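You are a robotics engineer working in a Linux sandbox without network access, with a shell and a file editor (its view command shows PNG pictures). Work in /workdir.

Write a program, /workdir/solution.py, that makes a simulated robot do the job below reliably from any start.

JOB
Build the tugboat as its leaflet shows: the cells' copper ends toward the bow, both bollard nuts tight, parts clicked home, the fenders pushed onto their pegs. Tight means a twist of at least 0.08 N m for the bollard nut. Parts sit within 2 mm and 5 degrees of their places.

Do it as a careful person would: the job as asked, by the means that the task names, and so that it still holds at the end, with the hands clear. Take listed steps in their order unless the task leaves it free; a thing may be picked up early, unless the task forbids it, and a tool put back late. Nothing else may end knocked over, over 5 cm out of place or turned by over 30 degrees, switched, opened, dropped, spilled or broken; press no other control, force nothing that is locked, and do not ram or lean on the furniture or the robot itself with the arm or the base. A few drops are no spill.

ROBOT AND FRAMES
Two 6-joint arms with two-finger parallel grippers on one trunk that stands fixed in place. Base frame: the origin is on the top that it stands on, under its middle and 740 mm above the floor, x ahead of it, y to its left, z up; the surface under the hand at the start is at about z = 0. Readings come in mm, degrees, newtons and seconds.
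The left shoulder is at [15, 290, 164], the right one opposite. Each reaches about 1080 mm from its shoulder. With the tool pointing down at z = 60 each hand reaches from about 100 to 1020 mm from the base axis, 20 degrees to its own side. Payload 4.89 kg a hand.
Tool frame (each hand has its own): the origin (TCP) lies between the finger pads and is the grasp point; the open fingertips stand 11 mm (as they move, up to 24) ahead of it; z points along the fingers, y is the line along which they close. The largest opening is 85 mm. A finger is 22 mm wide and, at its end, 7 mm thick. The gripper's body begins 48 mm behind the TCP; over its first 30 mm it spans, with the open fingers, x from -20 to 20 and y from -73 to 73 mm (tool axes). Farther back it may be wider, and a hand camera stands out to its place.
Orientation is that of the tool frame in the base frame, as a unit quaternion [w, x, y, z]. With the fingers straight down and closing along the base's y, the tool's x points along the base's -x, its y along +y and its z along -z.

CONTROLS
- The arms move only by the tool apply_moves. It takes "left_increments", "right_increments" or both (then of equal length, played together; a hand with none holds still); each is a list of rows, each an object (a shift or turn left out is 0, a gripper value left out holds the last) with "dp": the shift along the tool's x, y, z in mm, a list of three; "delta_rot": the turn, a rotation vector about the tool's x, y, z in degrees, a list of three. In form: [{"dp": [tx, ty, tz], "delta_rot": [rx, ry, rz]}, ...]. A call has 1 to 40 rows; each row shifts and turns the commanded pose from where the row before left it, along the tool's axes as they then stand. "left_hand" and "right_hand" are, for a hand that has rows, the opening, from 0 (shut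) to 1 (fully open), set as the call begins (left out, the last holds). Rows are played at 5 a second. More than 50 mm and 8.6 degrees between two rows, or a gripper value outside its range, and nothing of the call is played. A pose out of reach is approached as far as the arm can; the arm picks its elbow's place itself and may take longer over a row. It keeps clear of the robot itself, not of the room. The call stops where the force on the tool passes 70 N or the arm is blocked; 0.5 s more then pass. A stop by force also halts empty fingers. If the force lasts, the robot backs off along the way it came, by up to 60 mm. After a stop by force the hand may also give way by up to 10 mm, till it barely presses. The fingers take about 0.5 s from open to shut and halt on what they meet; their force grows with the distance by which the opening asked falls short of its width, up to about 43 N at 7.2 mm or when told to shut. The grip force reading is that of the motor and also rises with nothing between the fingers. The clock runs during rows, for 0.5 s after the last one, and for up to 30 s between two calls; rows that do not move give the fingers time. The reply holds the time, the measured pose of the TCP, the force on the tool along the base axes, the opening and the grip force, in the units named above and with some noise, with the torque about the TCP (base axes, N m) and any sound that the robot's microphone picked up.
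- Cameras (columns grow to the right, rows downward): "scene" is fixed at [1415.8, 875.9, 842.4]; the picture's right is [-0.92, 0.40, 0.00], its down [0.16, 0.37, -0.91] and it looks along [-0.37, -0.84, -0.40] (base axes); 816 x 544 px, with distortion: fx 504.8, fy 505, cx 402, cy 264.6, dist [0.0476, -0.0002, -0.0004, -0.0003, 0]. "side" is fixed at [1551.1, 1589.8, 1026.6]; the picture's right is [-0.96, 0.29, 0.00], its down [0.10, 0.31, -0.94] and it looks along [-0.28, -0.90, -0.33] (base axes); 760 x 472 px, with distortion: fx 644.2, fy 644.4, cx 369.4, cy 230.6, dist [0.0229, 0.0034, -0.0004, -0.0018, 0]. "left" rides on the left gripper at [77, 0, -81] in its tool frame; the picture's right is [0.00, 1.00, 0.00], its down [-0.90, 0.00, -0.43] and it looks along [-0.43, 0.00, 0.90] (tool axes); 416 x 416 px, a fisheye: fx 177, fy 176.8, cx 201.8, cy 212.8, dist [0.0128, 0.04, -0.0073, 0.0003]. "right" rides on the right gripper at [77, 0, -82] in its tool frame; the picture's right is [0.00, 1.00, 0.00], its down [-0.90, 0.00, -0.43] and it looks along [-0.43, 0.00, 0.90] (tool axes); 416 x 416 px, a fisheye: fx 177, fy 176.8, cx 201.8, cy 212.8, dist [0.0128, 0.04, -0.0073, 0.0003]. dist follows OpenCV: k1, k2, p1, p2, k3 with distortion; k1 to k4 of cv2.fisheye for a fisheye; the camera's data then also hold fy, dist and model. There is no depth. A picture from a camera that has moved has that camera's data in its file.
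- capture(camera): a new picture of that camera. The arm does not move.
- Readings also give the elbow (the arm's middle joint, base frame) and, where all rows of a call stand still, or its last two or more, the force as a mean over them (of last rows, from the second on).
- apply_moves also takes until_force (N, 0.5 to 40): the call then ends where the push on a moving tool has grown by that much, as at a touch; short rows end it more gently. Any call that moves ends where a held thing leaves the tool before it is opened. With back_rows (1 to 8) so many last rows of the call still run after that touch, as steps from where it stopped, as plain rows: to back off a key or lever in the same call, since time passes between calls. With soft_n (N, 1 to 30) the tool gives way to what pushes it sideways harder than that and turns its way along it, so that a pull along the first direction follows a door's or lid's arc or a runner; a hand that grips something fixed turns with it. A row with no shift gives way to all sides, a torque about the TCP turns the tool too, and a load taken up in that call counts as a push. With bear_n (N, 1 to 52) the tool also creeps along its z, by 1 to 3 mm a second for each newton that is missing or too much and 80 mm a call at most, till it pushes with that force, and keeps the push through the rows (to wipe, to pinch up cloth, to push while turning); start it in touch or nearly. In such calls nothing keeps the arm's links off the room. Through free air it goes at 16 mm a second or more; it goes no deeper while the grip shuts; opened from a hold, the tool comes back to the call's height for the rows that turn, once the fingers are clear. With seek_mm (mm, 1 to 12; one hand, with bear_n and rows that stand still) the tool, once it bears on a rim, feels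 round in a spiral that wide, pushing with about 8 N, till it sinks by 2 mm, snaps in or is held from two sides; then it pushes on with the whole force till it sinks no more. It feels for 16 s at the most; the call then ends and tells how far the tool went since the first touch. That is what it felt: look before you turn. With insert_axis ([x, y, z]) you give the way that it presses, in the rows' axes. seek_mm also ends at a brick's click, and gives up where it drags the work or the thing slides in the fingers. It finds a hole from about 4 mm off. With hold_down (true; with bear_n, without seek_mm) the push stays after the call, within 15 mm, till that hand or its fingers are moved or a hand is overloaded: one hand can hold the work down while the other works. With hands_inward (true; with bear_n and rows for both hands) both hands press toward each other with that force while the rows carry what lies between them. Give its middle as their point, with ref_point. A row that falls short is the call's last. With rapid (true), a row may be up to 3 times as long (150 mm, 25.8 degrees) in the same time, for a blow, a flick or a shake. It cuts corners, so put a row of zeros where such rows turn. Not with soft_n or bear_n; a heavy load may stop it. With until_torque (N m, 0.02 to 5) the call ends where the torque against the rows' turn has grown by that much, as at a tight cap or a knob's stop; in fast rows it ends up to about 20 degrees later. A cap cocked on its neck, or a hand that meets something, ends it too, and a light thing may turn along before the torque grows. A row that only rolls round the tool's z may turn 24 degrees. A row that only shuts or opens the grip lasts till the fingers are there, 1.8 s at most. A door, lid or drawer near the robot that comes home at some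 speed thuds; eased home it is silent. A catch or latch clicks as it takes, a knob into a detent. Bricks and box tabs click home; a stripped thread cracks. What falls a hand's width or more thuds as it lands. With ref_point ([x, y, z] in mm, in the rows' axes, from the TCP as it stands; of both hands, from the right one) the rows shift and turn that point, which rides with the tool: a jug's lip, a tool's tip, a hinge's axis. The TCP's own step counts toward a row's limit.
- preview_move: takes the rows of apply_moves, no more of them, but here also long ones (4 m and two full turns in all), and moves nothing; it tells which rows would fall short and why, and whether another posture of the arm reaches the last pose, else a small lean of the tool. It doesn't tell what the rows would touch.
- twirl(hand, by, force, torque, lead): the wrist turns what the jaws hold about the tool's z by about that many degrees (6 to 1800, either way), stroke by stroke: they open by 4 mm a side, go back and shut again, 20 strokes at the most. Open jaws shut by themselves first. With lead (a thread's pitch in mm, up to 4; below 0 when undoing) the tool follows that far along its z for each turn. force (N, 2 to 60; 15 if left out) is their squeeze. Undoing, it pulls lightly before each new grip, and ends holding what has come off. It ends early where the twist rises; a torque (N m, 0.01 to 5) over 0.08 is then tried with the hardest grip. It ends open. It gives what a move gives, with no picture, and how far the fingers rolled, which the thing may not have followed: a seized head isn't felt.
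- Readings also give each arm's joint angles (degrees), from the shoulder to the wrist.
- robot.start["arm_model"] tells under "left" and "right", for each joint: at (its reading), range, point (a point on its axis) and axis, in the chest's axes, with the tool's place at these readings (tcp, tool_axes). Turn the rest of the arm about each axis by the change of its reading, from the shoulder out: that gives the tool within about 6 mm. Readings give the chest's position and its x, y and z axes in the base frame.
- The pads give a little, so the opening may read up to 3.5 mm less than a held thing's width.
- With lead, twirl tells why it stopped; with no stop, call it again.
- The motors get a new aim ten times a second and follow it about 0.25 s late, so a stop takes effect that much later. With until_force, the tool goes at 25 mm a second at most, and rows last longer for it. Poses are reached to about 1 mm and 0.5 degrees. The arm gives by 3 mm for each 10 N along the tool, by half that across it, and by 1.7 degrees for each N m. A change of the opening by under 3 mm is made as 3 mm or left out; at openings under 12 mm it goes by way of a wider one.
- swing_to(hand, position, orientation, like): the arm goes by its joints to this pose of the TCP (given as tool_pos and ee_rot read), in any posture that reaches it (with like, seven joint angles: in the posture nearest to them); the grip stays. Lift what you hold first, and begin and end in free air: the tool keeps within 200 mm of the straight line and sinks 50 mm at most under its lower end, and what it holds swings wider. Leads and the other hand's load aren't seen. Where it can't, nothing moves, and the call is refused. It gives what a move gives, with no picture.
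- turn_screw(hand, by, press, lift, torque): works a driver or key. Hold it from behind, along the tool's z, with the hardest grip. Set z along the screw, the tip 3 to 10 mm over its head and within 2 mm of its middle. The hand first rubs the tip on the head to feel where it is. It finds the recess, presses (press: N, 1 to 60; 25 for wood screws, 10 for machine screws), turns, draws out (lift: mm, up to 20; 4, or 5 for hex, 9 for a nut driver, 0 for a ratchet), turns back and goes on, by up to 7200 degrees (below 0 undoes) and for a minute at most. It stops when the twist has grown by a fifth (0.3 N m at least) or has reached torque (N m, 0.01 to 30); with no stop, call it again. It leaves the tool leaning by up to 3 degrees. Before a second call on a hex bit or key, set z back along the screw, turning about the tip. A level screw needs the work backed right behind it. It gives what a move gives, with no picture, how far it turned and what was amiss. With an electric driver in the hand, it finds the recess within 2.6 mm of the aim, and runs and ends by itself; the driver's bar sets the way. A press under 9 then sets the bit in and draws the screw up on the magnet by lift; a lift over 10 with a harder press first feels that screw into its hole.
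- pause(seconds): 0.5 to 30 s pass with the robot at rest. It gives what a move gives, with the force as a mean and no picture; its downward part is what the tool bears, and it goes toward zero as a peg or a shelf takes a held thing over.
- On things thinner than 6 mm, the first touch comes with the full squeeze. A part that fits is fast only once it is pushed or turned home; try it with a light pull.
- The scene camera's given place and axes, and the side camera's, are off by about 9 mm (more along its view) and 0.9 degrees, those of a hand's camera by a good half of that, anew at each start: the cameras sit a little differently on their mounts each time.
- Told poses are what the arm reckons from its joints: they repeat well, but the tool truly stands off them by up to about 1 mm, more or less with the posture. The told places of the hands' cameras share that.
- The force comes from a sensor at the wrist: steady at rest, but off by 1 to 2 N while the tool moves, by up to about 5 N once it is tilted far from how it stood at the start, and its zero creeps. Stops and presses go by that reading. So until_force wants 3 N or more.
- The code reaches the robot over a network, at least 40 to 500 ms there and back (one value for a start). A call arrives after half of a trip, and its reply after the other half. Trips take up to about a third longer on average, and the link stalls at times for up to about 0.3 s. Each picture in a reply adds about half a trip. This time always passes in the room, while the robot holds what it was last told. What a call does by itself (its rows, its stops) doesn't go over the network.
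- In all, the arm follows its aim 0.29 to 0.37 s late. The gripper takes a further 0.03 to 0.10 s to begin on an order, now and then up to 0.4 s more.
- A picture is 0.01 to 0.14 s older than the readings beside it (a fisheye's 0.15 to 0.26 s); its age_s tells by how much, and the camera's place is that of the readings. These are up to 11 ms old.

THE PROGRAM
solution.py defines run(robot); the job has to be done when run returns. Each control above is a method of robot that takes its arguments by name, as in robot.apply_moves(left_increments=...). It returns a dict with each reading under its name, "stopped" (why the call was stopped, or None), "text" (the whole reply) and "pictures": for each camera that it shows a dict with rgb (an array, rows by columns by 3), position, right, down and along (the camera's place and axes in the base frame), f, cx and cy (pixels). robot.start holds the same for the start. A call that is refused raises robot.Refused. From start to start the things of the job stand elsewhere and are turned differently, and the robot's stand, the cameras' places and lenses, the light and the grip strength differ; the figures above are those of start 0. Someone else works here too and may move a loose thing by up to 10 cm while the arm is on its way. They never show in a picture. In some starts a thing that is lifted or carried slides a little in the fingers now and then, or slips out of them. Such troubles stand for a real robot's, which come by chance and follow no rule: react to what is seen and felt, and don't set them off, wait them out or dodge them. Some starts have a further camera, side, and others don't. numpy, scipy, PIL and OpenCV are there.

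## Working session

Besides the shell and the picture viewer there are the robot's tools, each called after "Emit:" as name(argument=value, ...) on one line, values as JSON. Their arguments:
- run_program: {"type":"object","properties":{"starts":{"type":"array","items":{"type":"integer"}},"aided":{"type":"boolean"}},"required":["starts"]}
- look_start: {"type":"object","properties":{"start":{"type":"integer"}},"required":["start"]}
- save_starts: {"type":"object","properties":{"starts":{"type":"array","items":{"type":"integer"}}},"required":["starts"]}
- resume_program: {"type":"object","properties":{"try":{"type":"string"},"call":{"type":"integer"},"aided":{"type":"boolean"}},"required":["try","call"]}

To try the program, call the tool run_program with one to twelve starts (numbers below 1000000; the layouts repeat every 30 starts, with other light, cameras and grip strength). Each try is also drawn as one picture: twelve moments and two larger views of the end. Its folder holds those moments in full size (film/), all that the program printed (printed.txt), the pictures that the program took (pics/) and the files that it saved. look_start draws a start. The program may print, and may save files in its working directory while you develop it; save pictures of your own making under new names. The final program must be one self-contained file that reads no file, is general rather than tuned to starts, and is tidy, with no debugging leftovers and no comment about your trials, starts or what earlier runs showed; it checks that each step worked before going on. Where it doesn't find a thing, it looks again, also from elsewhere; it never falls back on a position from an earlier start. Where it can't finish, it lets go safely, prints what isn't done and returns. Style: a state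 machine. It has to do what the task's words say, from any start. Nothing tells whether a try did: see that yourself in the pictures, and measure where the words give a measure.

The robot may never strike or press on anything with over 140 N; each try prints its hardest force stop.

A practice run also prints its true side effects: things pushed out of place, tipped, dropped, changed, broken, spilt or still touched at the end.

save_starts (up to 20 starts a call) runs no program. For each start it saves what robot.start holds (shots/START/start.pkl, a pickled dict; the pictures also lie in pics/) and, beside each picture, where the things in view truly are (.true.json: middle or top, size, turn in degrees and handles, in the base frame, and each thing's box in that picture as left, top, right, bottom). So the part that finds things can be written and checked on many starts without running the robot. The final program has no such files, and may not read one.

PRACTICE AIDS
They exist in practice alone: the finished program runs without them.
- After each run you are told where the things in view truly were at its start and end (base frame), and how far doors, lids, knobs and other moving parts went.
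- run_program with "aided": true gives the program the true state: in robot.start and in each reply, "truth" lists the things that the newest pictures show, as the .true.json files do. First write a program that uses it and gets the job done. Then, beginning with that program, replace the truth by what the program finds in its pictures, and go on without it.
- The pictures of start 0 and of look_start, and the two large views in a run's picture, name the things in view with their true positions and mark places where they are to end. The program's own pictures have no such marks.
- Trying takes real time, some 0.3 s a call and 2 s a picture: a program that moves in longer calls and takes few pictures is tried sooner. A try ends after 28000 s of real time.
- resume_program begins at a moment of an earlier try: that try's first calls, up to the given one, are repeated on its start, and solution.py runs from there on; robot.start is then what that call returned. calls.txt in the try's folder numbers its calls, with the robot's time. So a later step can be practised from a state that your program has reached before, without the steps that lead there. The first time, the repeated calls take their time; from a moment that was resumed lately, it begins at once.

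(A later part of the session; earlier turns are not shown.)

View /workdir/tmp/s0_scene.png

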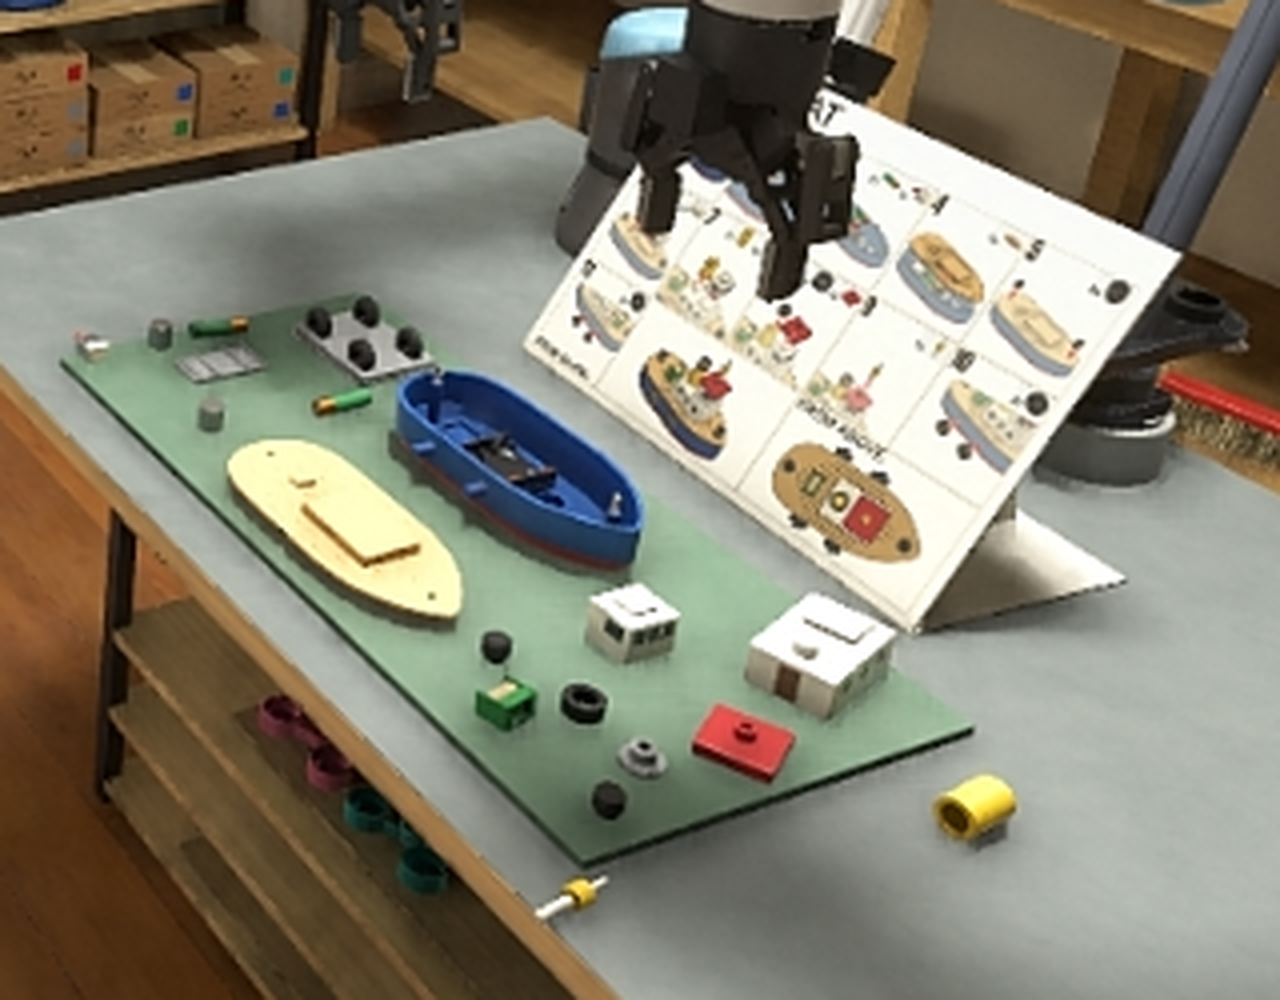

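View /workdir/tmp/s0_right.png

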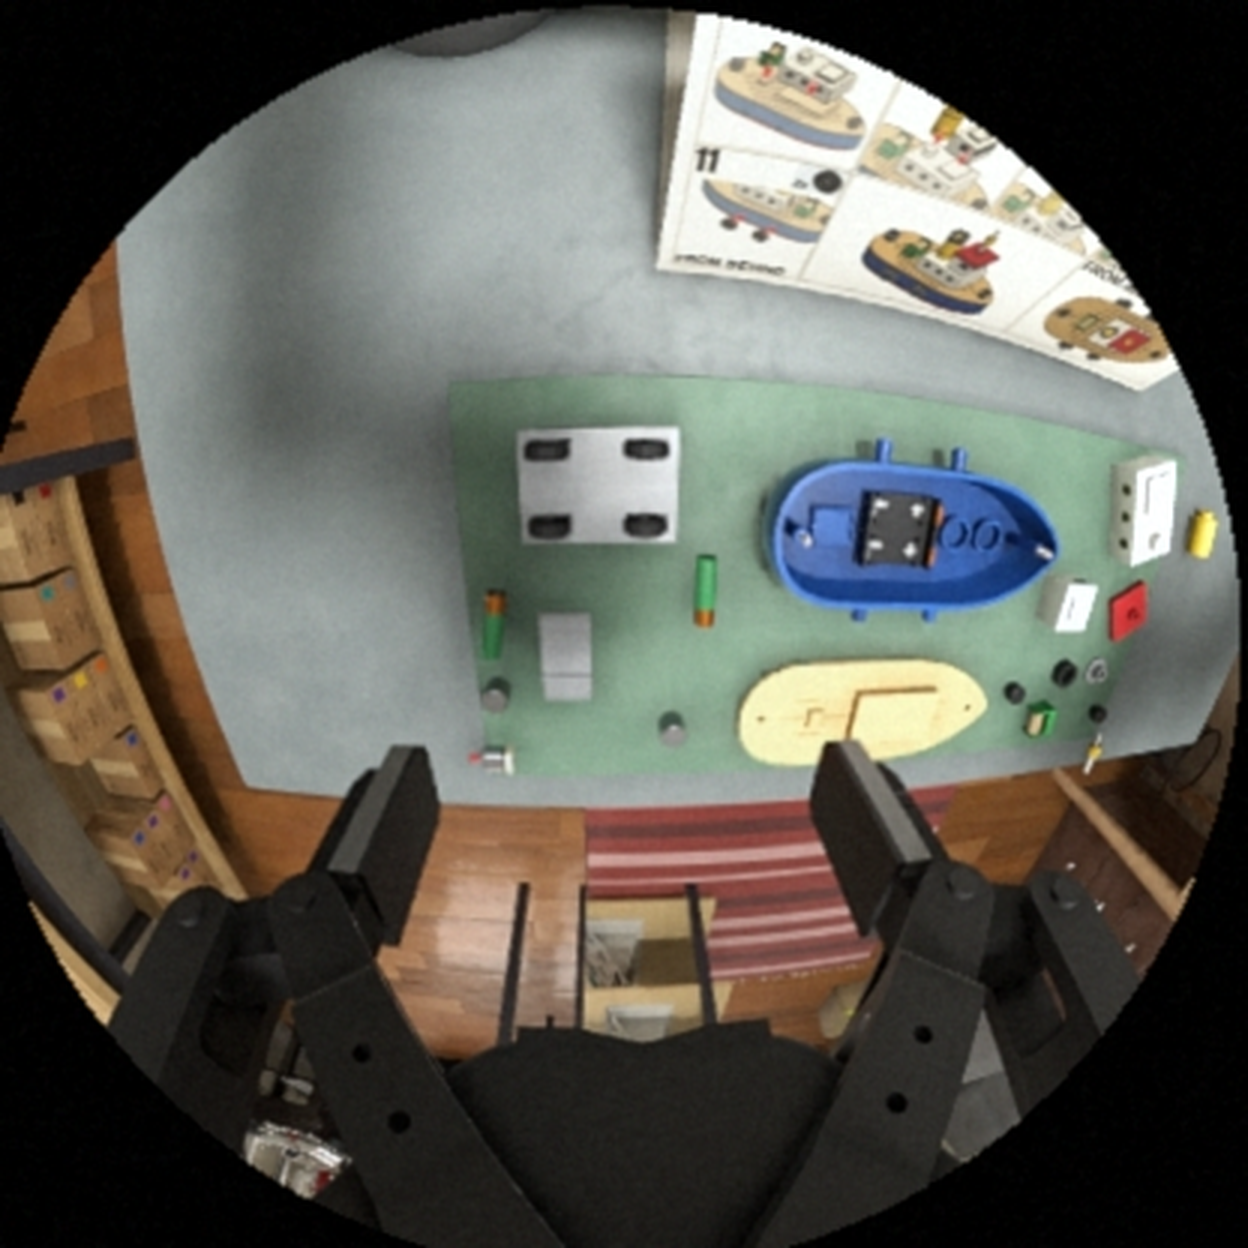

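```bash
cd /workdir; cat > tmp/ov.py <<'E'
import pickle, json, numpy as np, cv2
from PIL import Image
names={}
for s in range(30):
    allt={}
    for c in ['scene','left','right','side']:
        for t in json.load(open(f'shots/{s}/pics/000_{c}.true.json'))['things']:
            allt[(t['name'],tuple(t['centre']))]=t
    print('START',s)
    if s<8:
      for k,t in sorted(allt.items()):
        print('   ',t['name'],t['centre'],t['size'],t['yaw'],t['tilt'],t['foot_top_z'],[ (k,v) for k,v in t.items() if k not in('name','centre','size','yaw','tilt','foot_top_z','box')])
    for k,t in allt.items(): names.setdefault(t['name'],[]).append((s,t))
for n,l in names.items():
    print(n,len(l), set(tuple(t['size']) for s,t in l), sorted(set(t['tilt'] for s,t in l)))
E
python3 tmp/ov.py
```

```text
START 0
    ballast slug [587.0, -413.0, 20.0] [20.0, 20.0, 22.0] -73.0 0 [9.0, 31.0] []
    ballast slug [619.0, -281.0, 20.0] [20.0, 20.0, 22.0] 131.0 0 [9.0, 31.0] []
    boat motor [650.0, -426.0, 17.0] [36.0, 20.0, 16.0] 90.0 0 [9.0, 25.0] []
    bollard nut [601.0, 41.0, 18.0] [19.0, 19.0, 17.0] 68.0 0 [9.0, 26.0] []
    bollard nut [635.0, 184.0, 18.0] [19.0, 19.0, 17.0] -92.0 0 [9.0, 26.0] []
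    green cell [508.0, -263.0, 16.0] [50.0, 14.0, 14.0] 1.0 0 [9.0, 23.0] []
    green cell [531.0, -410.0, 16.0] [50.0, 14.0, 14.0] 170.0 0 [9.0, 23.0] []
    smokestack [432.0, 266.0, 13.0] [26.0, 26.0, 44.0] -83.0 90 [-5.0, 31.0] []
    tire fender [411.0, -366.0, 27.0] [28.0, 28.0, 11.0] 90.0 90 [12.0, 42.0] []
    tire fender [411.0, -306.0, 27.0] [28.0, 28.0, 11.0] 90.0 90 [12.0, 42.0] []
    tire fender [459.0, -366.0, 27.0] [28.0, 28.0, 11.0] 90.0 90 [12.0, 42.0] []
    tire fender [459.0, -306.0, 27.0] [28.0, 28.0, 11.0] 90.0 90 [12.0, 42.0] []
    tow winch [633.0, 89.0, 19.0] [20.0, 30.0, 25.0] -78.0 94 [8.0, 30.0] []
    tugboat cabin [419.0, 134.0, 29.0] [84.0, 56.0, 40.0] -162.0 0 [9.0, 49.0] []
    tugboat deck [610.0, -110.0, 26.0] [240.0, 96.0, 14.0] 90.0 0 [19.0, 33.0] []
    wheelhouse [508.0, 62.0, 26.0] [38.0, 42.0, 34.0] 90.0 0 [9.0, 43.0] []
START 1
    ballast slug [597.0, -255.0, 20.0] [20.0, 20.0, 22.0] -109.0 0 [9.0, 31.0] []
    ballast slug [646.0, -346.0, 20.0] [20.0, 20.0, 22.0] -98.0 0 [9.0, 31.0] []
    boat motor [456.0, -427.0, 17.0] [36.0, 20.0, 16.0] -179.0 0 [9.0, 25.0] []
    bollard nut [510.0, 120.0, 18.0] [19.0, 19.0, 17.0] -150.0 0 [9.0, 26.0] []
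    bollard nut [558.0, 207.0, 18.0] [19.0, 19.0, 17.0] 150.0 0 [9.0, 26.0] []
    green cell [657.0, -289.0, 16.0] [50.0, 14.0, 14.0] 36.0 11 [8.0, 24.0] []
    green cell [705.0, -419.0, 7.0] [50.0, 14.0, 14.0] -79.0 169 [-1.0, 15.0] []
    smokestack [585.0, 53.0, 31.0] [26.0, 26.0, 44.0] 90.0 0 [9.0, 53.0] []
    tire fender [411.0, -366.0, 27.0] [28.0, 28.0, 11.0] 90.0 90 [12.0, 42.0] []
    tire fender [411.0, -306.0, 27.0] [28.0, 28.0, 11.0] 90.0 90 [12.0, 42.0] []
    tire fender [459.0, -366.0, 27.0] [28.0, 28.0, 11.0] 90.0 90 [12.0, 42.0] []
    tire fender [459.0, -306.0, 27.0] [28.0, 28.0, 11.0] 90.0 90 [12.0, 42.0] []
    tow winch [706.0, -204.0, 13.0] [20.0, 30.0, 25.0] -2.0 0 [0.0, 25.0] []
    tugboat cabin [353.0, 169.0, 27.0] [84.0, 56.0, 40.0] 156.0 9 [0.0, 55.0] []
    tugboat deck [610.0, -110.0, 26.0] [240.0, 96.0, 14.0] 90.0 0 [19.0, 33.0] []
    wheelhouse [508.0, 62.0, 26.0] [38.0, 42.0, 34.0] 90.0 0 [9.0, 43.0] []
START 2
    ballast slug [570.0, -429.0, 20.0] [20.0, 20.0, 22.0] -44.0 0 [9.0, 31.0] []
    ballast slug [665.0, -428.0, 20.0] [20.0, 20.0, 22.0] 48.0 0 [9.0, 31.0] []
    boat motor [624.0, -384.0, 17.0] [36.0, 20.0, 16.0] -99.0 0 [9.0, 25.0] []
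    bollard nut [451.0, 209.0, 18.0] [19.0, 19.0, 17.0] -109.0 0 [9.0, 26.0] []
    bollard nut [631.0, 191.0, 18.0] [19.0, 19.0, 17.0] 48.0 0 [9.0, 26.0] []
    green cell [356.0, -444.0, 7.0] [50.0, 14.0, 14.0] 169.0 152 [-2.0, 17.0] []
    green cell [519.0, -318.0, 16.0] [50.0, 14.0, 14.0] 147.0 11 [8.0, 24.0] []
    smokestack [613.0, 42.0, 22.0] [26.0, 26.0, 44.0] -156.0 90 [4.0, 40.0] []
    tire fender [411.0, -366.0, 27.0] [28.0, 28.0, 11.0] 90.0 90 [12.0, 42.0] []
    tire fender [411.0, -306.0, 27.0] [28.0, 28.0, 11.0] 90.0 90 [12.0, 42.0] []
    tire fender [459.0, -366.0, 27.0] [28.0, 28.0, 11.0] 90.0 90 [12.0, 42.0] []
    tire fender [459.0, -306.0, 27.0] [28.0, 28.0, 11.0] 90.0 90 [12.0, 42.0] []
    tow winch [693.0, 72.0, 10.0] [20.0, 30.0, 25.0] 162.0 94 [-1.0, 21.0] []
    tugboat cabin [420.0, 105.0, 29.0] [84.0, 56.0, 40.0] 90.0 0 [9.0, 49.0] []
    tugboat deck [610.0, -110.0, 26.0] [240.0, 96.0, 14.0] 90.0 0 [19.0, 33.0] []
    wheelhouse [527.0, 45.0, 26.0] [38.0, 42.0, 34.0] 4.0 0 [9.0, 43.0] []
START 3
    ballast slug [577.0, -316.0, 20.0] [20.0, 20.0, 22.0] 99.0 0 [9.0, 31.0] []
    ballast slug [659.0, -167.0, 20.0] [20.0, 20.0, 22.0] -178.0 0 [9.0, 31.0] []
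    boat motor [510.0, -322.0, 17.0] [36.0, 20.0, 16.0] -139.0 0 [9.0, 25.0] []
    bollard nut [589.0, 300.0, 18.0] [19.0, 19.0, 17.0] 162.0 0 [9.0, 26.0] []
    bollard nut [672.0, 231.0, 18.0] [19.0, 19.0, 17.0] 122.0 0 [9.0, 26.0] []
    green cell [381.0, -328.0, 16.0] [50.0, 14.0, 14.0] 174.0 11 [8.0, 24.0] []
    green cell [518.0, -219.0, 16.0] [50.0, 14.0, 14.0] -62.0 11 [8.0, 24.0] []
    smokestack [657.0, 145.0, 22.0] [26.0, 26.0, 44.0] -95.0 90 [8.0, 36.0] []
    tire fender [411.0, -266.0, 27.0] [28.0, 28.0, 11.0] 90.0 90 [12.0, 42.0] []
    tire fender [411.0, -206.0, 27.0] [28.0, 28.0, 11.0] 90.0 90 [12.0, 42.0] []
    tire fender [459.0, -266.0, 27.0] [28.0, 28.0, 11.0] 90.0 90 [12.0, 42.0] []
    tire fender [459.0, -206.0, 27.0] [28.0, 28.0, 11.0] 90.0 90 [12.0, 42.0] []
    tow winch [656.0, 341.0, 13.0] [20.0, 30.0, 25.0] 93.0 0 [0.0, 25.0] []
    tugboat cabin [402.0, 190.0, 29.0] [84.0, 56.0, 40.0] 71.0 0 [9.0, 49.0] []
    tugboat deck [610.0, -10.0, 26.0] [240.0, 96.0, 14.0] 90.0 0 [19.0, 33.0] []
    wheelhouse [584.0, 155.0, 26.0] [38.0, 42.0, 34.0] 180.0 0 [9.0, 43.0] []
START 4
    ballast slug [534.0, -405.0, 20.0] [20.0, 20.0, 22.0] -154.0 0 [9.0, 31.0] []
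    ballast slug [628.0, -336.0, 20.0] [20.0, 20.0, 22.0] -172.0 0 [9.0, 31.0] []
    boat motor [526.0, -263.0, 17.0] [36.0, 20.0, 16.0] 34.0 0 [9.0, 25.0] []
    bollard nut [561.0, 105.0, 18.0] [19.0, 19.0, 17.0] 135.0 0 [9.0, 26.0] []
    bollard nut [630.0, 114.0, 18.0] [19.0, 19.0, 17.0] -102.0 0 [9.0, 26.0] []
    green cell [505.0, -325.0, 16.0] [50.0, 14.0, 14.0] 62.0 11 [8.0, 24.0] []
    green cell [616.0, -422.0, 16.0] [50.0, 14.0, 14.0] 48.0 11 [8.0, 24.0] []
    smokestack [473.0, 113.0, 22.0] [26.0, 26.0, 44.0] -44.0 90 [6.0, 39.0] []
    tire fender [411.0, -366.0, 27.0] [28.0, 28.0, 11.0] 90.0 90 [12.0, 42.0] []
    tire fender [411.0, -306.0, 27.0] [28.0, 28.0, 11.0] 90.0 90 [12.0, 42.0] []
    tire fender [459.0, -366.0, 27.0] [28.0, 28.0, 11.0] 90.0 90 [12.0, 42.0] []
    tire fender [459.0, -306.0, 27.0] [28.0, 28.0, 11.0] 90.0 90 [12.0, 42.0] []
    tow winch [670.0, 182.0, 19.0] [20.0, 30.0, 25.0] -62.0 94 [8.0, 30.0] []
    tugboat cabin [386.0, 167.0, 29.0] [84.0, 56.0, 40.0] -13.0 0 [9.0, 49.0] []
    tugboat deck [610.0, -110.0, 26.0] [240.0, 96.0, 14.0] 90.0 0 [19.0, 33.0] []
    wheelhouse [508.0, 62.0, 26.0] [38.0, 42.0, 34.0] 90.0 0 [9.0, 43.0] []
START 5
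    ballast slug [622.0, -322.0, 20.0] [20.0, 20.0, 22.0] 171.0 0 [9.0, 31.0] []
    ballast slug [657.0, -156.0, 20.0] [20.0, 20.0, 22.0] 77.0 0 [9.0, 31.0] []
    boat motor [509.0, -176.0, 17.0] [36.0, 20.0, 16.0] 96.0 0 [9.0, 25.0] []
    bollard nut [483.0, 291.0, 18.0] [19.0, 19.0, 17.0] 92.0 0 [9.0, 26.0] []
    bollard nut [665.0, 238.0, 18.0] [19.0, 19.0, 17.0] 24.0 0 [9.0, 26.0] []
    green cell [465.0, -328.0, 16.0] [50.0, 14.0, 14.0] -164.0 11 [8.0, 24.0] []
    green cell [681.0, -340.0, 7.0] [50.0, 14.0, 14.0] 51.0 0 [0.0, 14.0] []
    smokestack [585.0, 153.0, 31.0] [26.0, 26.0, 44.0] 90.0 0 [9.0, 53.0] []
    tire fender [411.0, -266.0, 27.0] [28.0, 28.0, 11.0] 90.0 90 [12.0, 42.0] []
    tire fender [411.0, -206.0, 27.0] [28.0, 28.0, 11.0] 90.0 90 [12.0, 42.0] []
    tire fender [459.0, -266.0, 27.0] [28.0, 28.0, 11.0] 90.0 90 [12.0, 42.0] []
    tire fender [459.0, -206.0, 27.0] [28.0, 28.0, 11.0] 90.0 90 [12.0, 42.0] []
    tow winch [693.0, 147.0, 10.0] [20.0, 30.0, 25.0] 23.0 94 [-1.0, 21.0] []
    tugboat cabin [420.0, 205.0, 29.0] [84.0, 56.0, 40.0] 90.0 0 [9.0, 49.0] []
    tugboat deck [610.0, -10.0, 26.0] [240.0, 96.0, 14.0] 90.0 0 [19.0, 33.0] []
    wheelhouse [493.0, 160.0, 26.0] [38.0, 42.0, 34.0] -45.0 0 [9.0, 43.0] []
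START 6
    ballast slug [515.0, -255.0, 20.0] [20.0, 20.0, 22.0] -6.0 0 [9.0, 31.0] []
    ballast slug [597.0, -264.0, 20.0] [20.0, 20.0, 22.0] -133.0 0 [9.0, 31.0] []
    boat motor [693.0, -282.0, 10.0] [36.0, 20.0, 16.0] -167.0 25 [-5.0, 25.0] []
    bollard nut [495.0, 257.0, 9.0] [19.0, 19.0, 17.0] 61.0 180 [0.0, 17.0] []
    bollard nut [574.0, 202.0, 18.0] [19.0, 19.0, 17.0] 8.0 0 [9.0, 26.0] []
    green cell [592.0, -439.0, 7.0] [50.0, 14.0, 14.0] -1.0 0 [0.0, 14.0] []
    green cell [599.0, -319.0, 16.0] [50.0, 14.0, 14.0] -138.0 11 [8.0, 24.0] []
    smokestack [505.0, 49.0, 22.0] [26.0, 26.0, 44.0] -9.0 90 [4.0, 40.0] []
    tire fender [411.0, -366.0, 27.0] [28.0, 28.0, 11.0] 90.0 90 [12.0, 42.0] []
    tire fender [411.0, -306.0, 27.0] [28.0, 28.0, 11.0] 90.0 90 [12.0, 42.0] []
    tire fender [459.0, -366.0, 27.0] [28.0, 28.0, 11.0] 90.0 90 [12.0, 42.0] []
    tire fender [459.0, -306.0, 27.0] [28.0, 28.0, 11.0] 90.0 90 [12.0, 42.0] []
    tow winch [684.0, 64.0, 14.0] [20.0, 30.0, 25.0] -47.0 93 [-1.0, 29.0] []
    tugboat cabin [350.0, 171.0, 27.0] [84.0, 56.0, 40.0] 15.0 9 [0.0, 54.0] []
    tugboat deck [610.0, -110.0, 26.0] [240.0, 96.0, 14.0] 90.0 0 [19.0, 33.0] []
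    wheelhouse [452.0, 206.0, 26.0] [38.0, 42.0, 34.0] -96.0 0 [9.0, 43.0] []
START 7
    ballast slug [624.0, -275.0, 20.0] [20.0, 20.0, 22.0] -52.0 0 [9.0, 31.0] []
    ballast slug [697.0, -236.0, 10.0] [20.0, 20.0, 22.0] 84.0 90 [-4.0, 24.0] []
    boat motor [363.0, -288.0, 13.0] [36.0, 20.0, 16.0] 31.0 31 [-3.0, 29.0] []
    bollard nut [655.0, 262.0, 18.0] [19.0, 19.0, 17.0] 90.0 0 [9.0, 26.0] []
    bollard nut [695.0, 348.0, 9.0] [19.0, 19.0, 17.0] 97.0 84 [-4.0, 22.0] []
    green cell [519.0, -138.0, 16.0] [50.0, 14.0, 14.0] -84.0 11 [8.0, 24.0] []
    green cell [528.0, -268.0, 16.0] [50.0, 14.0, 14.0] 26.0 11 [8.0, 24.0] []
    smokestack [564.0, 202.0, 22.0] [26.0, 26.0, 44.0] -171.0 90 [4.0, 40.0] []
    tire fender [411.0, -216.0, 27.0] [28.0, 28.0, 11.0] 90.0 90 [12.0, 42.0] []
    tire fender [411.0, -156.0, 27.0] [28.0, 28.0, 11.0] 90.0 90 [12.0, 42.0] []
    tire fender [459.0, -216.0, 27.0] [28.0, 28.0, 11.0] 90.0 90 [12.0, 42.0] []
    tire fender [459.0, -156.0, 27.0] [28.0, 28.0, 11.0] 90.0 90 [12.0, 42.0] []
    tow winch [641.0, 208.0, 19.0] [20.0, 30.0, 25.0] -157.0 94 [8.0, 30.0] []
    tugboat cabin [420.0, 269.0, 29.0] [84.0, 56.0, 40.0] 147.0 0 [9.0, 49.0] []
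    tugboat deck [610.0, 40.0, 26.0] [240.0, 96.0, 14.0] 90.0 0 [19.0, 33.0] []
    wheelhouse [508.0, 212.0, 26.0] [38.0, 42.0, 34.0] 90.0 0 [9.0, 43.0] []
START 8
START 9
START 10
START 11
START 12
START 13
START 14
START 15
START 16
START 17
START 18
START 19
START 20
START 21
START 22
START 23
START 24
START 25
START 26
START 27
START 28
START 29
ballast slug 60 {(20.0, 20.0, 22.0)} [0, 90]
tugboat deck 30 {(240.0, 96.0, 14.0)} [0]
tire fender 120 {(28.0, 28.0, 11.0)} [90]
boat motor 30 {(36.0, 20.0, 16.0)} [0, 25, 26, 27, 31, 90]
green cell 60 {(50.0, 14.0, 14.0)} [0, 4, 7, 9, 10, 11, 13, 30, 31, 47, 56, 70, 86, 92, 135, 141, 152, 161, 169]
bollard nut 60 {(19.0, 19.0, 17.0)} [0, 84, 180]
tugboat cabin 30 {(84.0, 56.0, 40.0)} [0, 9, 14]
tow winch 30 {(20.0, 30.0, 25.0)} [0, 70, 90, 93, 94, 108, 110, 111, 180]
wheelhouse 30 {(38.0, 42.0, 34.0)} [0, 16, 19]
smokestack 30 {(26.0, 26.0, 44.0)} [0, 89, 90, 91]
```

```bash
cd /workdir; cat > tmp/ov.py <<'E'
import pickle, json, numpy as np, cv2
from PIL import Image
names={}
for s in range(30):
    allt={}
    for c in ['scene','left','right','side']:
        for t in json.load(open(f'shots/{s}/pics/000_{c}.true.json'))['things']:
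            allt[(t['name'],tuple(t['centre']))]=t
    for k,t in allt.items(): names.setdefault(t['name'],[]).append((s,t))
off={s:t['centre'][1] for s,t in names['tugboat deck']}
print([(s,t['centre'],t['yaw']) for s,t in names['tugboat deck']])
for n,l in names.items():
    if n in('tire fender','tugboat deck'): continue
    print(n)
    print('  '+'; '.join(f"{s}:({t['centre'][0]:.0f},{t['centre'][1]-off[s]:.0f},{t['centre'][2]:.0f}) y{t['yaw']:.0f} t{t['tilt']}" for s,t in l))
E
python3 tmp/ov.py
cat > tmp/camlib.py <<'E'
import numpy as np, cv2, json
from PIL import Image
def load_pic(path):
    d=json.load(open(path+'.json')); d['rgb']=np.array(Image.open(path+'.png').convert('RGB'))
    for k in('position','right','down','along','dist'): d[k]=np.array(d[k],float)
    return d
def project(p,P):
    P=np.asarray(P,float)
    R=np.stack([p['right'],p['down'],p['along']])
    c=(P-p['position'])@R.T
    k=p['dist']
    if p['model']=='fisheye':
        r=np.hypot(c[...,0],c[...,1]); th=np.arctan2(r,c[...,2]); t2=th*th
        td=th*(1+t2*(k[0]+t2*(k[1]+t2*(k[2]+t2*k[3]))))
        s=td/np.maximum(r,1e-9)
        return np.stack([p['f']*c[...,0]*s+p['cx'],p['fy']*c[...,1]*s+p['cy']],-1)
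    x=c[...,0]/c[...,2];y=c[...,1]/c[...,2];r2=x*x+y*y
    g=1+r2*(k[0]+r2*(k[1]+r2*k[4]))
    return np.stack([p['f']*(x*g+2*k[2]*x*y+k[3]*(r2+2*x*x))+p['cx'],p['fy']*(y*g+k[2]*(r2+2*y*y)+2*k[3]*x*y)+p['cy']],-1)
def ray(p,uv):
    uv=np.asarray(uv,float)
    x=(uv[...,0]-p['cx'])/p['f'];y=(uv[...,1]-p['cy'])/p['fy'];k=p['dist']
    if p['model']=='fisheye':
        td=np.hypot(x,y);th=td.copy()
        for i in range(12):
            t2=th*th
            f=th*(1+t2*(k[0]+t2*(k[1]+t2*(k[2]+t2*k[3]))))-td
            df=1+t2*(3*k[0]+t2*(5*k[1]+t2*(7*k[2]+t2*9*k[3])))
            th=th-f/df
        s=np.sin(th)/np.maximum(td,1e-9)
        c=np.stack([x*s,y*s,np.cos(th)],-1)
    else:
        a,b=x.copy(),y.copy()
        for i in range(10):
            r2=a*a+b*b;g=1+r2*(k[0]+r2*(k[1]+r2*k[4]))
            a,b=(x-2*k[2]*a*b-k[3]*(r2+2*a*a))/g,(y-k[2]*(r2+2*b*b)-2*k[3]*a*b)/g
        c=np.stack([a,b,np.ones_like(a)],-1);c/=np.linalg.norm(c,axis=-1,keepdims=True)
    return c@np.stack([p['right'],p['down'],p['along']])
def hit(p,uv,z):
    r=ray(p,uv);t=(z-p['position'][2])/r[...,2]
    return p['position']+r*t[...,None]
def plane_view(p,o,ex,ey,w,h,interp=cv2.INTER_CUBIC):
    jj,ii=np.meshgrid(np.arange(w),np.arange(h))
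    P=np.asarray(o,float)+jj[...,None]*np.asarray(ex,float)+ii[...,None]*np.asarray(ey,float)
    uv=project(p,P).astype(np.float32)
    return cv2.remap(p['rgb'],uv[...,0],uv[...,1],interp)
def ortho(p,x0,x1,y0,y1,z,res):
    return plane_view(p,[x0,y0,z],[0,res,0],[res,0,0],int((y1-y0)/res),int((x1-x0)/res))
def tri(pl):
    A=np.zeros((3,3));b=np.zeros(3)
    for p,uv in pl:
        r=ray(p,np.array(uv,float));M=np.eye(3)-np.outer(r,r);A+=M;b+=M@p['position']
    X=np.linalg.solve(A,b)
    return X,[np.linalg.norm(project(p,X)-uv) for p,uv in pl]
E
cat > tmp/ov2.py <<'E'
import sys; sys.path.insert(0,'tmp')
from camlib import *
import pickle
ims=[]
for s in range(30):
    d=pickle.load(open(f'shots/{s}/start.pkl','rb'))
    off=[t for t in json.load(open(f'shots/{s}/pics/000_right.true.json'))['things']+json.load(open(f'shots/{s}/pics/000_left.true.json'))['things'] if t['name']=='tugboat deck'][0]['centre'][1]
    a=ortho(d['pictures']['right'],280,760,off-430,off+60,15,1.4)
    b=ortho(d['pictures']['left'],280,760,off+60,off+450,15,1.4)
    im=np.hstack([a,b]).copy(); cv2.putText(im,str(s),(5,20),0,0.7,(255,0,0),2); ims.append(im)
for k in range(0,30,10):
    Image.fromarray(np.vstack([np.hstack(ims[k+i:k+i+2]) for i in range(0,10,2)])).save(f'tmp/ov{k}.png')
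E
python3 tmp/ov2.py
```

```text
[(0, [610.0, -110.0, 26.0], 90.0), (1, [610.0, -110.0, 26.0], 90.0), (2, [610.0, -110.0, 26.0], 90.0), (3, [610.0, -10.0, 26.0], 90.0), (4, [610.0, -110.0, 26.0], 90.0), (5, [610.0, -10.0, 26.0], 90.0), (6, [610.0, -110.0, 26.0], 90.0), (7, [610.0, 40.0, 26.0], 90.0), (8, [610.0, -110.0, 26.0], 90.0), (9, [610.0, -110.0, 26.0], 90.0), (10, [610.0, -10.0, 26.0], 90.0), (11, [610.0, -110.0, 26.0], 90.0), (12, [610.0, -60.0, 26.0], 90.0), (13, [610.0, -10.0, 26.0], 90.0), (14, [610.0, -10.0, 26.0], 90.0), (15, [560.0, -60.0, 26.0], 90.0), (16, [610.0, -10.0, 26.0], 90.0), (17, [610.0, -10.0, 26.0], 90.0), (18, [610.0, -110.0, 26.0], 90.0), (19, [610.0, -110.0, 26.0], 90.0), (20, [610.0, -10.0, 26.0], 90.0), (21, [610.0, -110.0, 26.0], 90.0), (22, [610.0, -110.0, 26.0], 90.0), (23, [610.0, -60.0, 26.0], 90.0), (24, [610.0, 40.0, 26.0], 90.0), (25, [610.0, -110.0, 26.0], 90.0), (26, [610.0, -60.0, 26.0], 90.0), (27, [560.0, -60.0, 26.0], 90.0), (28, [560.0, -60.0, 26.0], 90.0), (29, [610.0, -60.0, 26.0], 90.0)]
ballast slug
  0:(587,-303,20) y-73 t0; 0:(619,-171,20) y131 t0; 1:(597,-145,20) y-109 t0; 1:(646,-236,20) y-98 t0; 2:(570,-319,20) y-44 t0; 2:(665,-318,20) y48 t0; 3:(577,-306,20) y99 t0; 3:(659,-157,20) y-178 t0; 4:(534,-295,20) y-154 t0; 4:(628,-226,20) y-172 t0; 5:(657,-146,20) y77 t0; 5:(622,-312,20) y171 t0; 6:(515,-145,20) y-6 t0; 6:(597,-154,20) y-133 t0; 7:(624,-315,20) y-52 t0; 7:(697,-276,10) y84 t90; 8:(374,-315,20) y134 t0; 8:(536,-195,20) y24 t0; 9:(455,-347,10) y-178 t90; 9:(702,-17,10) y-89 t90; 10:(571,-308,20) y-31 t0; 10:(666,-176,20) y-90 t0; 11:(666,-291,20) y-151 t0; 11:(503,-173,20) y-176 t0; 12:(652,-345,10) y5 t90; 12:(638,-283,20) y155 t0; 13:(584,-166,20) y88 t0; 13:(508,-343,10) y172 t90; 14:(623,-215,20) y-55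 t0; 14:(435,-342,10) y180 t90; 15:(600,-262,20) y90 t0; 15:(588,-309,20) y-49 t0; 16:(630,-315,20) y-143 t0; 16:(568,-154,20) y-26 t0; 17:(639,-186,20) y-58 t0; 17:(501,-268,20) y-166 t0; 18:(632,-298,20) y-70 t0; 18:(603,-199,20) y155 t0; 19:(628,-267,20) y117 t0; 19:(575,-339,10) y174 t90; 20:(521,-309,20) y177 t0; 20:(577,-180,20) y87 t0; 21:(623,-171,20) y150 t0; 21:(562,-345,10) y175 t90; 22:(656,-311,20) y75 t0; 22:(664,-206,20) y1 t0; 23:(477,-342,10) y1 t90; 23:(702,-168,10) y-92 t90; 24:(604,-203,20) y-13 t0; 24:(701,-232,10) y94 t90; 25:(534,-150,20) y144 t0; 25:(642,-247,20) y17 t0; 26:(533,-195,20) y-15 t0; 26:(579,-312,20) y118 t0; 27:(622,-288,20) y76 t0; 27:(523,-312,20) y120 t0; 28:(613,-314,20) y-54 t0; 28:(564,-186,20) y-28 t0; 29:(643,-207,20) y-48 t0; 29:(645,-164,20) y160 t0
boat motor
  0:(650,-316,17) y90 t0; 1:(456,-317,17) y-179 t0; 2:(624,-274,17) y-99 t0; 3:(510,-312,17) y-139 t0; 4:(526,-153,17) y34 t0; 5:(509,-166,17) y96 t0; 6:(693,-172,10) y-167 t25; 7:(363,-328,13) y31 t31; 8:(433,-319,17) y107 t0; 9:(581,-180,17) y-102 t0; 10:(433,-314,17) y4 t0; 11:(599,-331,12) y45 t26; 12:(662,-155,17) y-26 t0; 13:(371,-341,10) y8 t90; 14:(574,-306,17) y-101 t0; 15:(502,-316,17) y-142 t0; 16:(510,-178,17) y-132 t0; 17:(593,-167,17) y102 t0; 18:(423,-323,17) y77 t0; 19:(627,-144,17) y-174 t0; 20:(604,-312,17) y25 t0; 21:(528,-178,17) y25 t0; 22:(555,-171,17) y90 t0; 23:(530,-188,17) y-44 t0; 24:(440,-316,17) y102 t0; 25:(362,-315,17) y47 t0; 26:(526,-325,15) y-151 t27; 27:(472,-310,17) y114 t0; 28:(450,-317,17) y54 t0; 29:(541,-176,17) y-99 t0
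green cell
  0:(508,-153,16) y1 t0; 0:(531,-300,16) y170 t0; 1:(657,-179,16) y36 t11; 1:(705,-309,7) y-79 t169; 2:(356,-334,7) y169 t152; 2:(519,-208,16) y147 t11; 3:(381,-318,16) y174 t11; 3:(518,-209,16) y-62 t11; 4:(616,-312,16) y48 t11; 4:(505,-215,16) y62 t11; 5:(681,-330,7) y51 t0; 5:(465,-318,16) y-164 t11; 6:(599,-209,16) y-138 t11; 6:(592,-329,7) y-1 t0; 7:(519,-178,16) y-84 t11; 7:(528,-308,16) y26 t11; 8:(493,-302,16) y-173 t11; 8:(652,-147,16) y19 t11; 9:(561,-311,16) y-53 t11; 9:(519,-161,16) y169 t11; 10:(486,-324,15) y98 t30; 10:(643,-253,16) y89 t11; 11:(426,-380,7) y-169 t92; 11:(525,-219,16) y174 t0; 12:(575,-383,7) y38 t141; 12:(516,-168,16) y128 t11; 13:(632,-240,16) y179 t9; 13:(642,-301,16) y73 t56; 14:(624,-162,16) y-26 t11; 14:(509,-165,16) y36 t11; 15:(557,-229,16) y-96 t0; 15:(458,-262,16) y-99 t0; 16:(438,-354,7) y-11 t135; 16:(520,-285,16) y113 t11; 17:(535,-184,16) y128 t11; 17:(525,-373,7) y-165 t47; 18:(507,-270,16) y123 t0; 18:(645,-170,16) y88 t0; 19:(554,-181,16) y-12 t4; 19:(658,-218,16) y-164 t11; 20:(452,-365,7) y18 t7; 20:(616,-247,16) y-105 t11; 21:(494,-276,16) y82 t11; 21:(673,-377,7) y27 t86; 22:(539,-286,16) y168 t11; 22:(655,-169,16) y-163 t11; 23:(582,-199,16) y-168 t169; 23:(605,-169,16) y-26 t70; 24:(547,-314,16) y173 t11; 24:(665,-302,16) y-123 t11; 25:(641,-152,16) y149 t11; 25:(534,-211,16) y35 t11; 26:(493,-352,7) y53 t31; 26:(695,-279,12) y-158 t13; 27:(614,-231,16) y25 t11; 27:(552,-154,16) y-151 t11; 28:(535,-291,19) y-82 t10; 28:(486,-181,16) y157 t11; 29:(681,-283,14) y-10 t161; 29:(505,-304,16) y111 t11
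bollard nut
  0:(601,151,18) y68 t0; 0:(635,294,18) y-92 t0; 1:(510,230,18) y-150 t0; 1:(558,317,18) y150 t0; 2:(451,319,18) y-109 t0; 2:(631,301,18) y48 t0; 3:(589,310,18) y162 t0; 3:(672,241,18) y122 t0; 4:(630,224,18) y-102 t0; 4:(561,215,18) y135 t0; 5:(483,301,18) y92 t0; 5:(665,248,18) y24 t0; 6:(495,367,9) y61 t180; 6:(574,312,18) y8 t0; 7:(655,222,18) y90 t0; 7:(695,308,9) y97 t84; 8:(598,177,18) y130 t0; 8:(691,282,9) y22 t0; 9:(635,169,18) y-20 t0; 9:(719,191,9) y142 t180; 10:(665,303,18) y151 t0; 10:(567,223,18) y-62 t0; 11:(635,273,18) y-32 t0; 11:(603,340,9) y164 t84; 12:(593,314,18) y-42 t0; 12:(483,308,18) y-2 t0; 13:(593,311,18) y81 t0; 13:(437,319,18) y-18 t0; 14:(640,274,18) y-131 t0; 14:(568,317,18) y154 t0; 15:(490,309,18) y17 t0; 15:(607,160,18) y-161 t0; 16:(633,233,18) y-69 t0; 16:(571,316,18) y135 t0; 17:(696,230,9) y-77 t84; 17:(564,316,18) y2 t0; 18:(675,162,18) y110 t0; 18:(685,282,9) y-147 t0; 19:(556,349,9) y-169 t180; 19:(631,180,18) y111 t0; 20:(575,318,18) y13 t0; 20:(688,198,9) y146 t0; 21:(669,188,18) y-169 t0; 21:(625,282,18) y-10 t0; 22:(672,146,18) y67 t0; 22:(655,270,18) y90 t0; 23:(585,313,18) y-70 t0; 23:(526,276,18) y-140 t0; 24:(638,234,18) y-145 t0; 24:(584,220,18) y21 t0; 25:(663,184,18) y-169 t0; 25:(655,270,18) y90 t0; 26:(572,179,18) y92 t0; 26:(673,183,18) y171 t0; 27:(517,231,18) y-86 t0; 27:(540,312,18) y-12 t0; 28:(575,177,18) y57 t0; 28:(619,279,18) y-58 t0; 29:(588,215,18) y33 t0; 29:(412,313,18) y-24 t0
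tugboat cabin
  0:(419,244,29) y-162 t0; 1:(353,279,27) y156 t9; 2:(420,215,29) y90 t0; 3:(402,200,29) y71 t0; 4:(386,277,29) y-13 t0; 5:(420,215,29) y90 t0; 6:(350,281,27) y15 t9; 7:(420,229,29) y147 t0; 8:(354,269,27) y93 t14; 9:(440,191,29) y-31 t0; 10:(420,215,29) y90 t0; 11:(349,259,27) y-5 t9; 12:(405,285,29) y-79 t0; 13:(426,255,29) y2 t0; 14:(416,257,29) y-11 t0; 15:(375,178,29) y98 t0; 16:(420,215,29) y90 t0; 17:(424,243,29) y102 t0; 18:(406,293,29) y113 t0; 19:(385,273,29) y104 t0; 20:(420,195,29) y-66 t0; 21:(388,288,29) y108 t0; 22:(402,269,29) y2 t0; 23:(393,286,29) y-77 t0; 24:(412,307,29) y-96 t0; 25:(420,215,29) y90 t0; 26:(419,269,29) y-132 t0; 27:(363,184,29) y166 t0; 28:(345,283,29) y33 t0; 29:(420,215,29) y90 t0
tow winch
  0:(633,199,19) y-78 t94; 1:(706,-94,13) y-2 t0; 2:(693,182,10) y162 t94; 3:(656,351,13) y93 t0; 4:(670,292,19) y-62 t94; 5:(693,157,10) y23 t94; 6:(684,174,14) y-47 t93; 7:(641,168,19) y-157 t94; 8:(548,187,19) y-39 t94; 9:(510,316,19) y-138 t94; 10:(497,240,19) y178 t94; 11:(585,164,19) y-29 t94; 12:(667,165,19) y165 t94; 13:(633,272,19) y-76 t94; 14:(693,310,14) y21 t70; 15:(607,346,13) y72 t180; 16:(640,-155,19) y-76 t94; 17:(642,213,19) y1 t94; 18:(504,207,19) y140 t94; 19:(690,161,14) y0 t93; 20:(688,90,10) y178 t94; 21:(680,322,14) y9 t90; 22:(513,331,14) y130 t90; 23:(686,198,14) y-56 t90; 24:(543,197,19) y32 t94; 25:(593,322,17) y131 t110; 26:(621,321,17) y46 t111; 27:(595,302,19) y-2 t94; 28:(518,222,19) y-91 t94; 29:(678,196,17) y43 t108
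wheelhouse
  0:(508,172,26) y90 t0; 1:(508,172,26) y90 t0; 2:(527,155,26) y4 t0; 3:(584,165,26) y180 t0; 4:(508,172,26) y90 t0; 5:(493,170,26) y-45 t0; 6:(452,316,26) y-96 t0; 7:(508,172,26) y90 t0; 8:(467,169,26) y-107 t0; 9:(548,163,26) y157 t0; 10:(508,172,26) y90 t0; 11:(503,315,26) y-95 t0; 12:(508,172,26) y90 t0; 13:(508,172,26) y90 t0; 14:(489,177,26) y-27 t0; 15:(480,172,26) y-126 t0; 16:(493,190,26) y101 t0; 17:(509,328,24) y-165 t19; 18:(652,220,26) y-133 t0; 19:(513,229,26) y104 t0; 20:(503,237,26) y-88 t0; 21:(524,173,26) y-90 t0; 22:(508,172,26) y90 t0; 23:(508,172,26) y90 t0; 24:(564,331,24) y-157 t16; 25:(516,193,26) y74 t0; 26:(503,164,26) y173 t0; 27:(400,318,26) y-89 t0; 28:(458,172,26) y90 t0; 29:(492,166,26) y142 t0
smokestack
  0:(432,376,13) y-83 t90; 1:(585,163,31) y90 t0; 2:(613,152,22) y-156 t90; 3:(657,155,22) y-95 t90; 4:(473,223,22) y-44 t90; 5:(585,163,31) y90 t0; 6:(505,159,22) y-9 t90; 7:(564,162,22) y-171 t90; 8:(618,310,22) y-155 t90; 9:(662,365,13) y103 t90; 10:(565,167,22) y-176 t90; 11:(527,151,22) y-152 t90; 12:(544,400,13) y-101 t90; 13:(650,355,13) y95 t90; 14:(585,163,31) y90 t0; 15:(598,-152,22) y162 t90; 16:(572,198,22) y143 t90; 17:(564,215,22) y172 t90; 18:(585,163,31) y90 t0; 19:(585,163,31) y90 t0; 20:(644,163,22) y172 t90; 21:(484,309,22) y-41 t91; 22:(638,311,22) y159 t90; 23:(513,222,22) y-72 t90; 24:(665,166,22) y-2 t90; 25:(585,163,31) y90 t0; 26:(528,314,22) y-53 t91; 27:(563,209,22) y-165 t90; 28:(620,188,22) y-30 t89; 29:(585,163,31) y90 t0
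```

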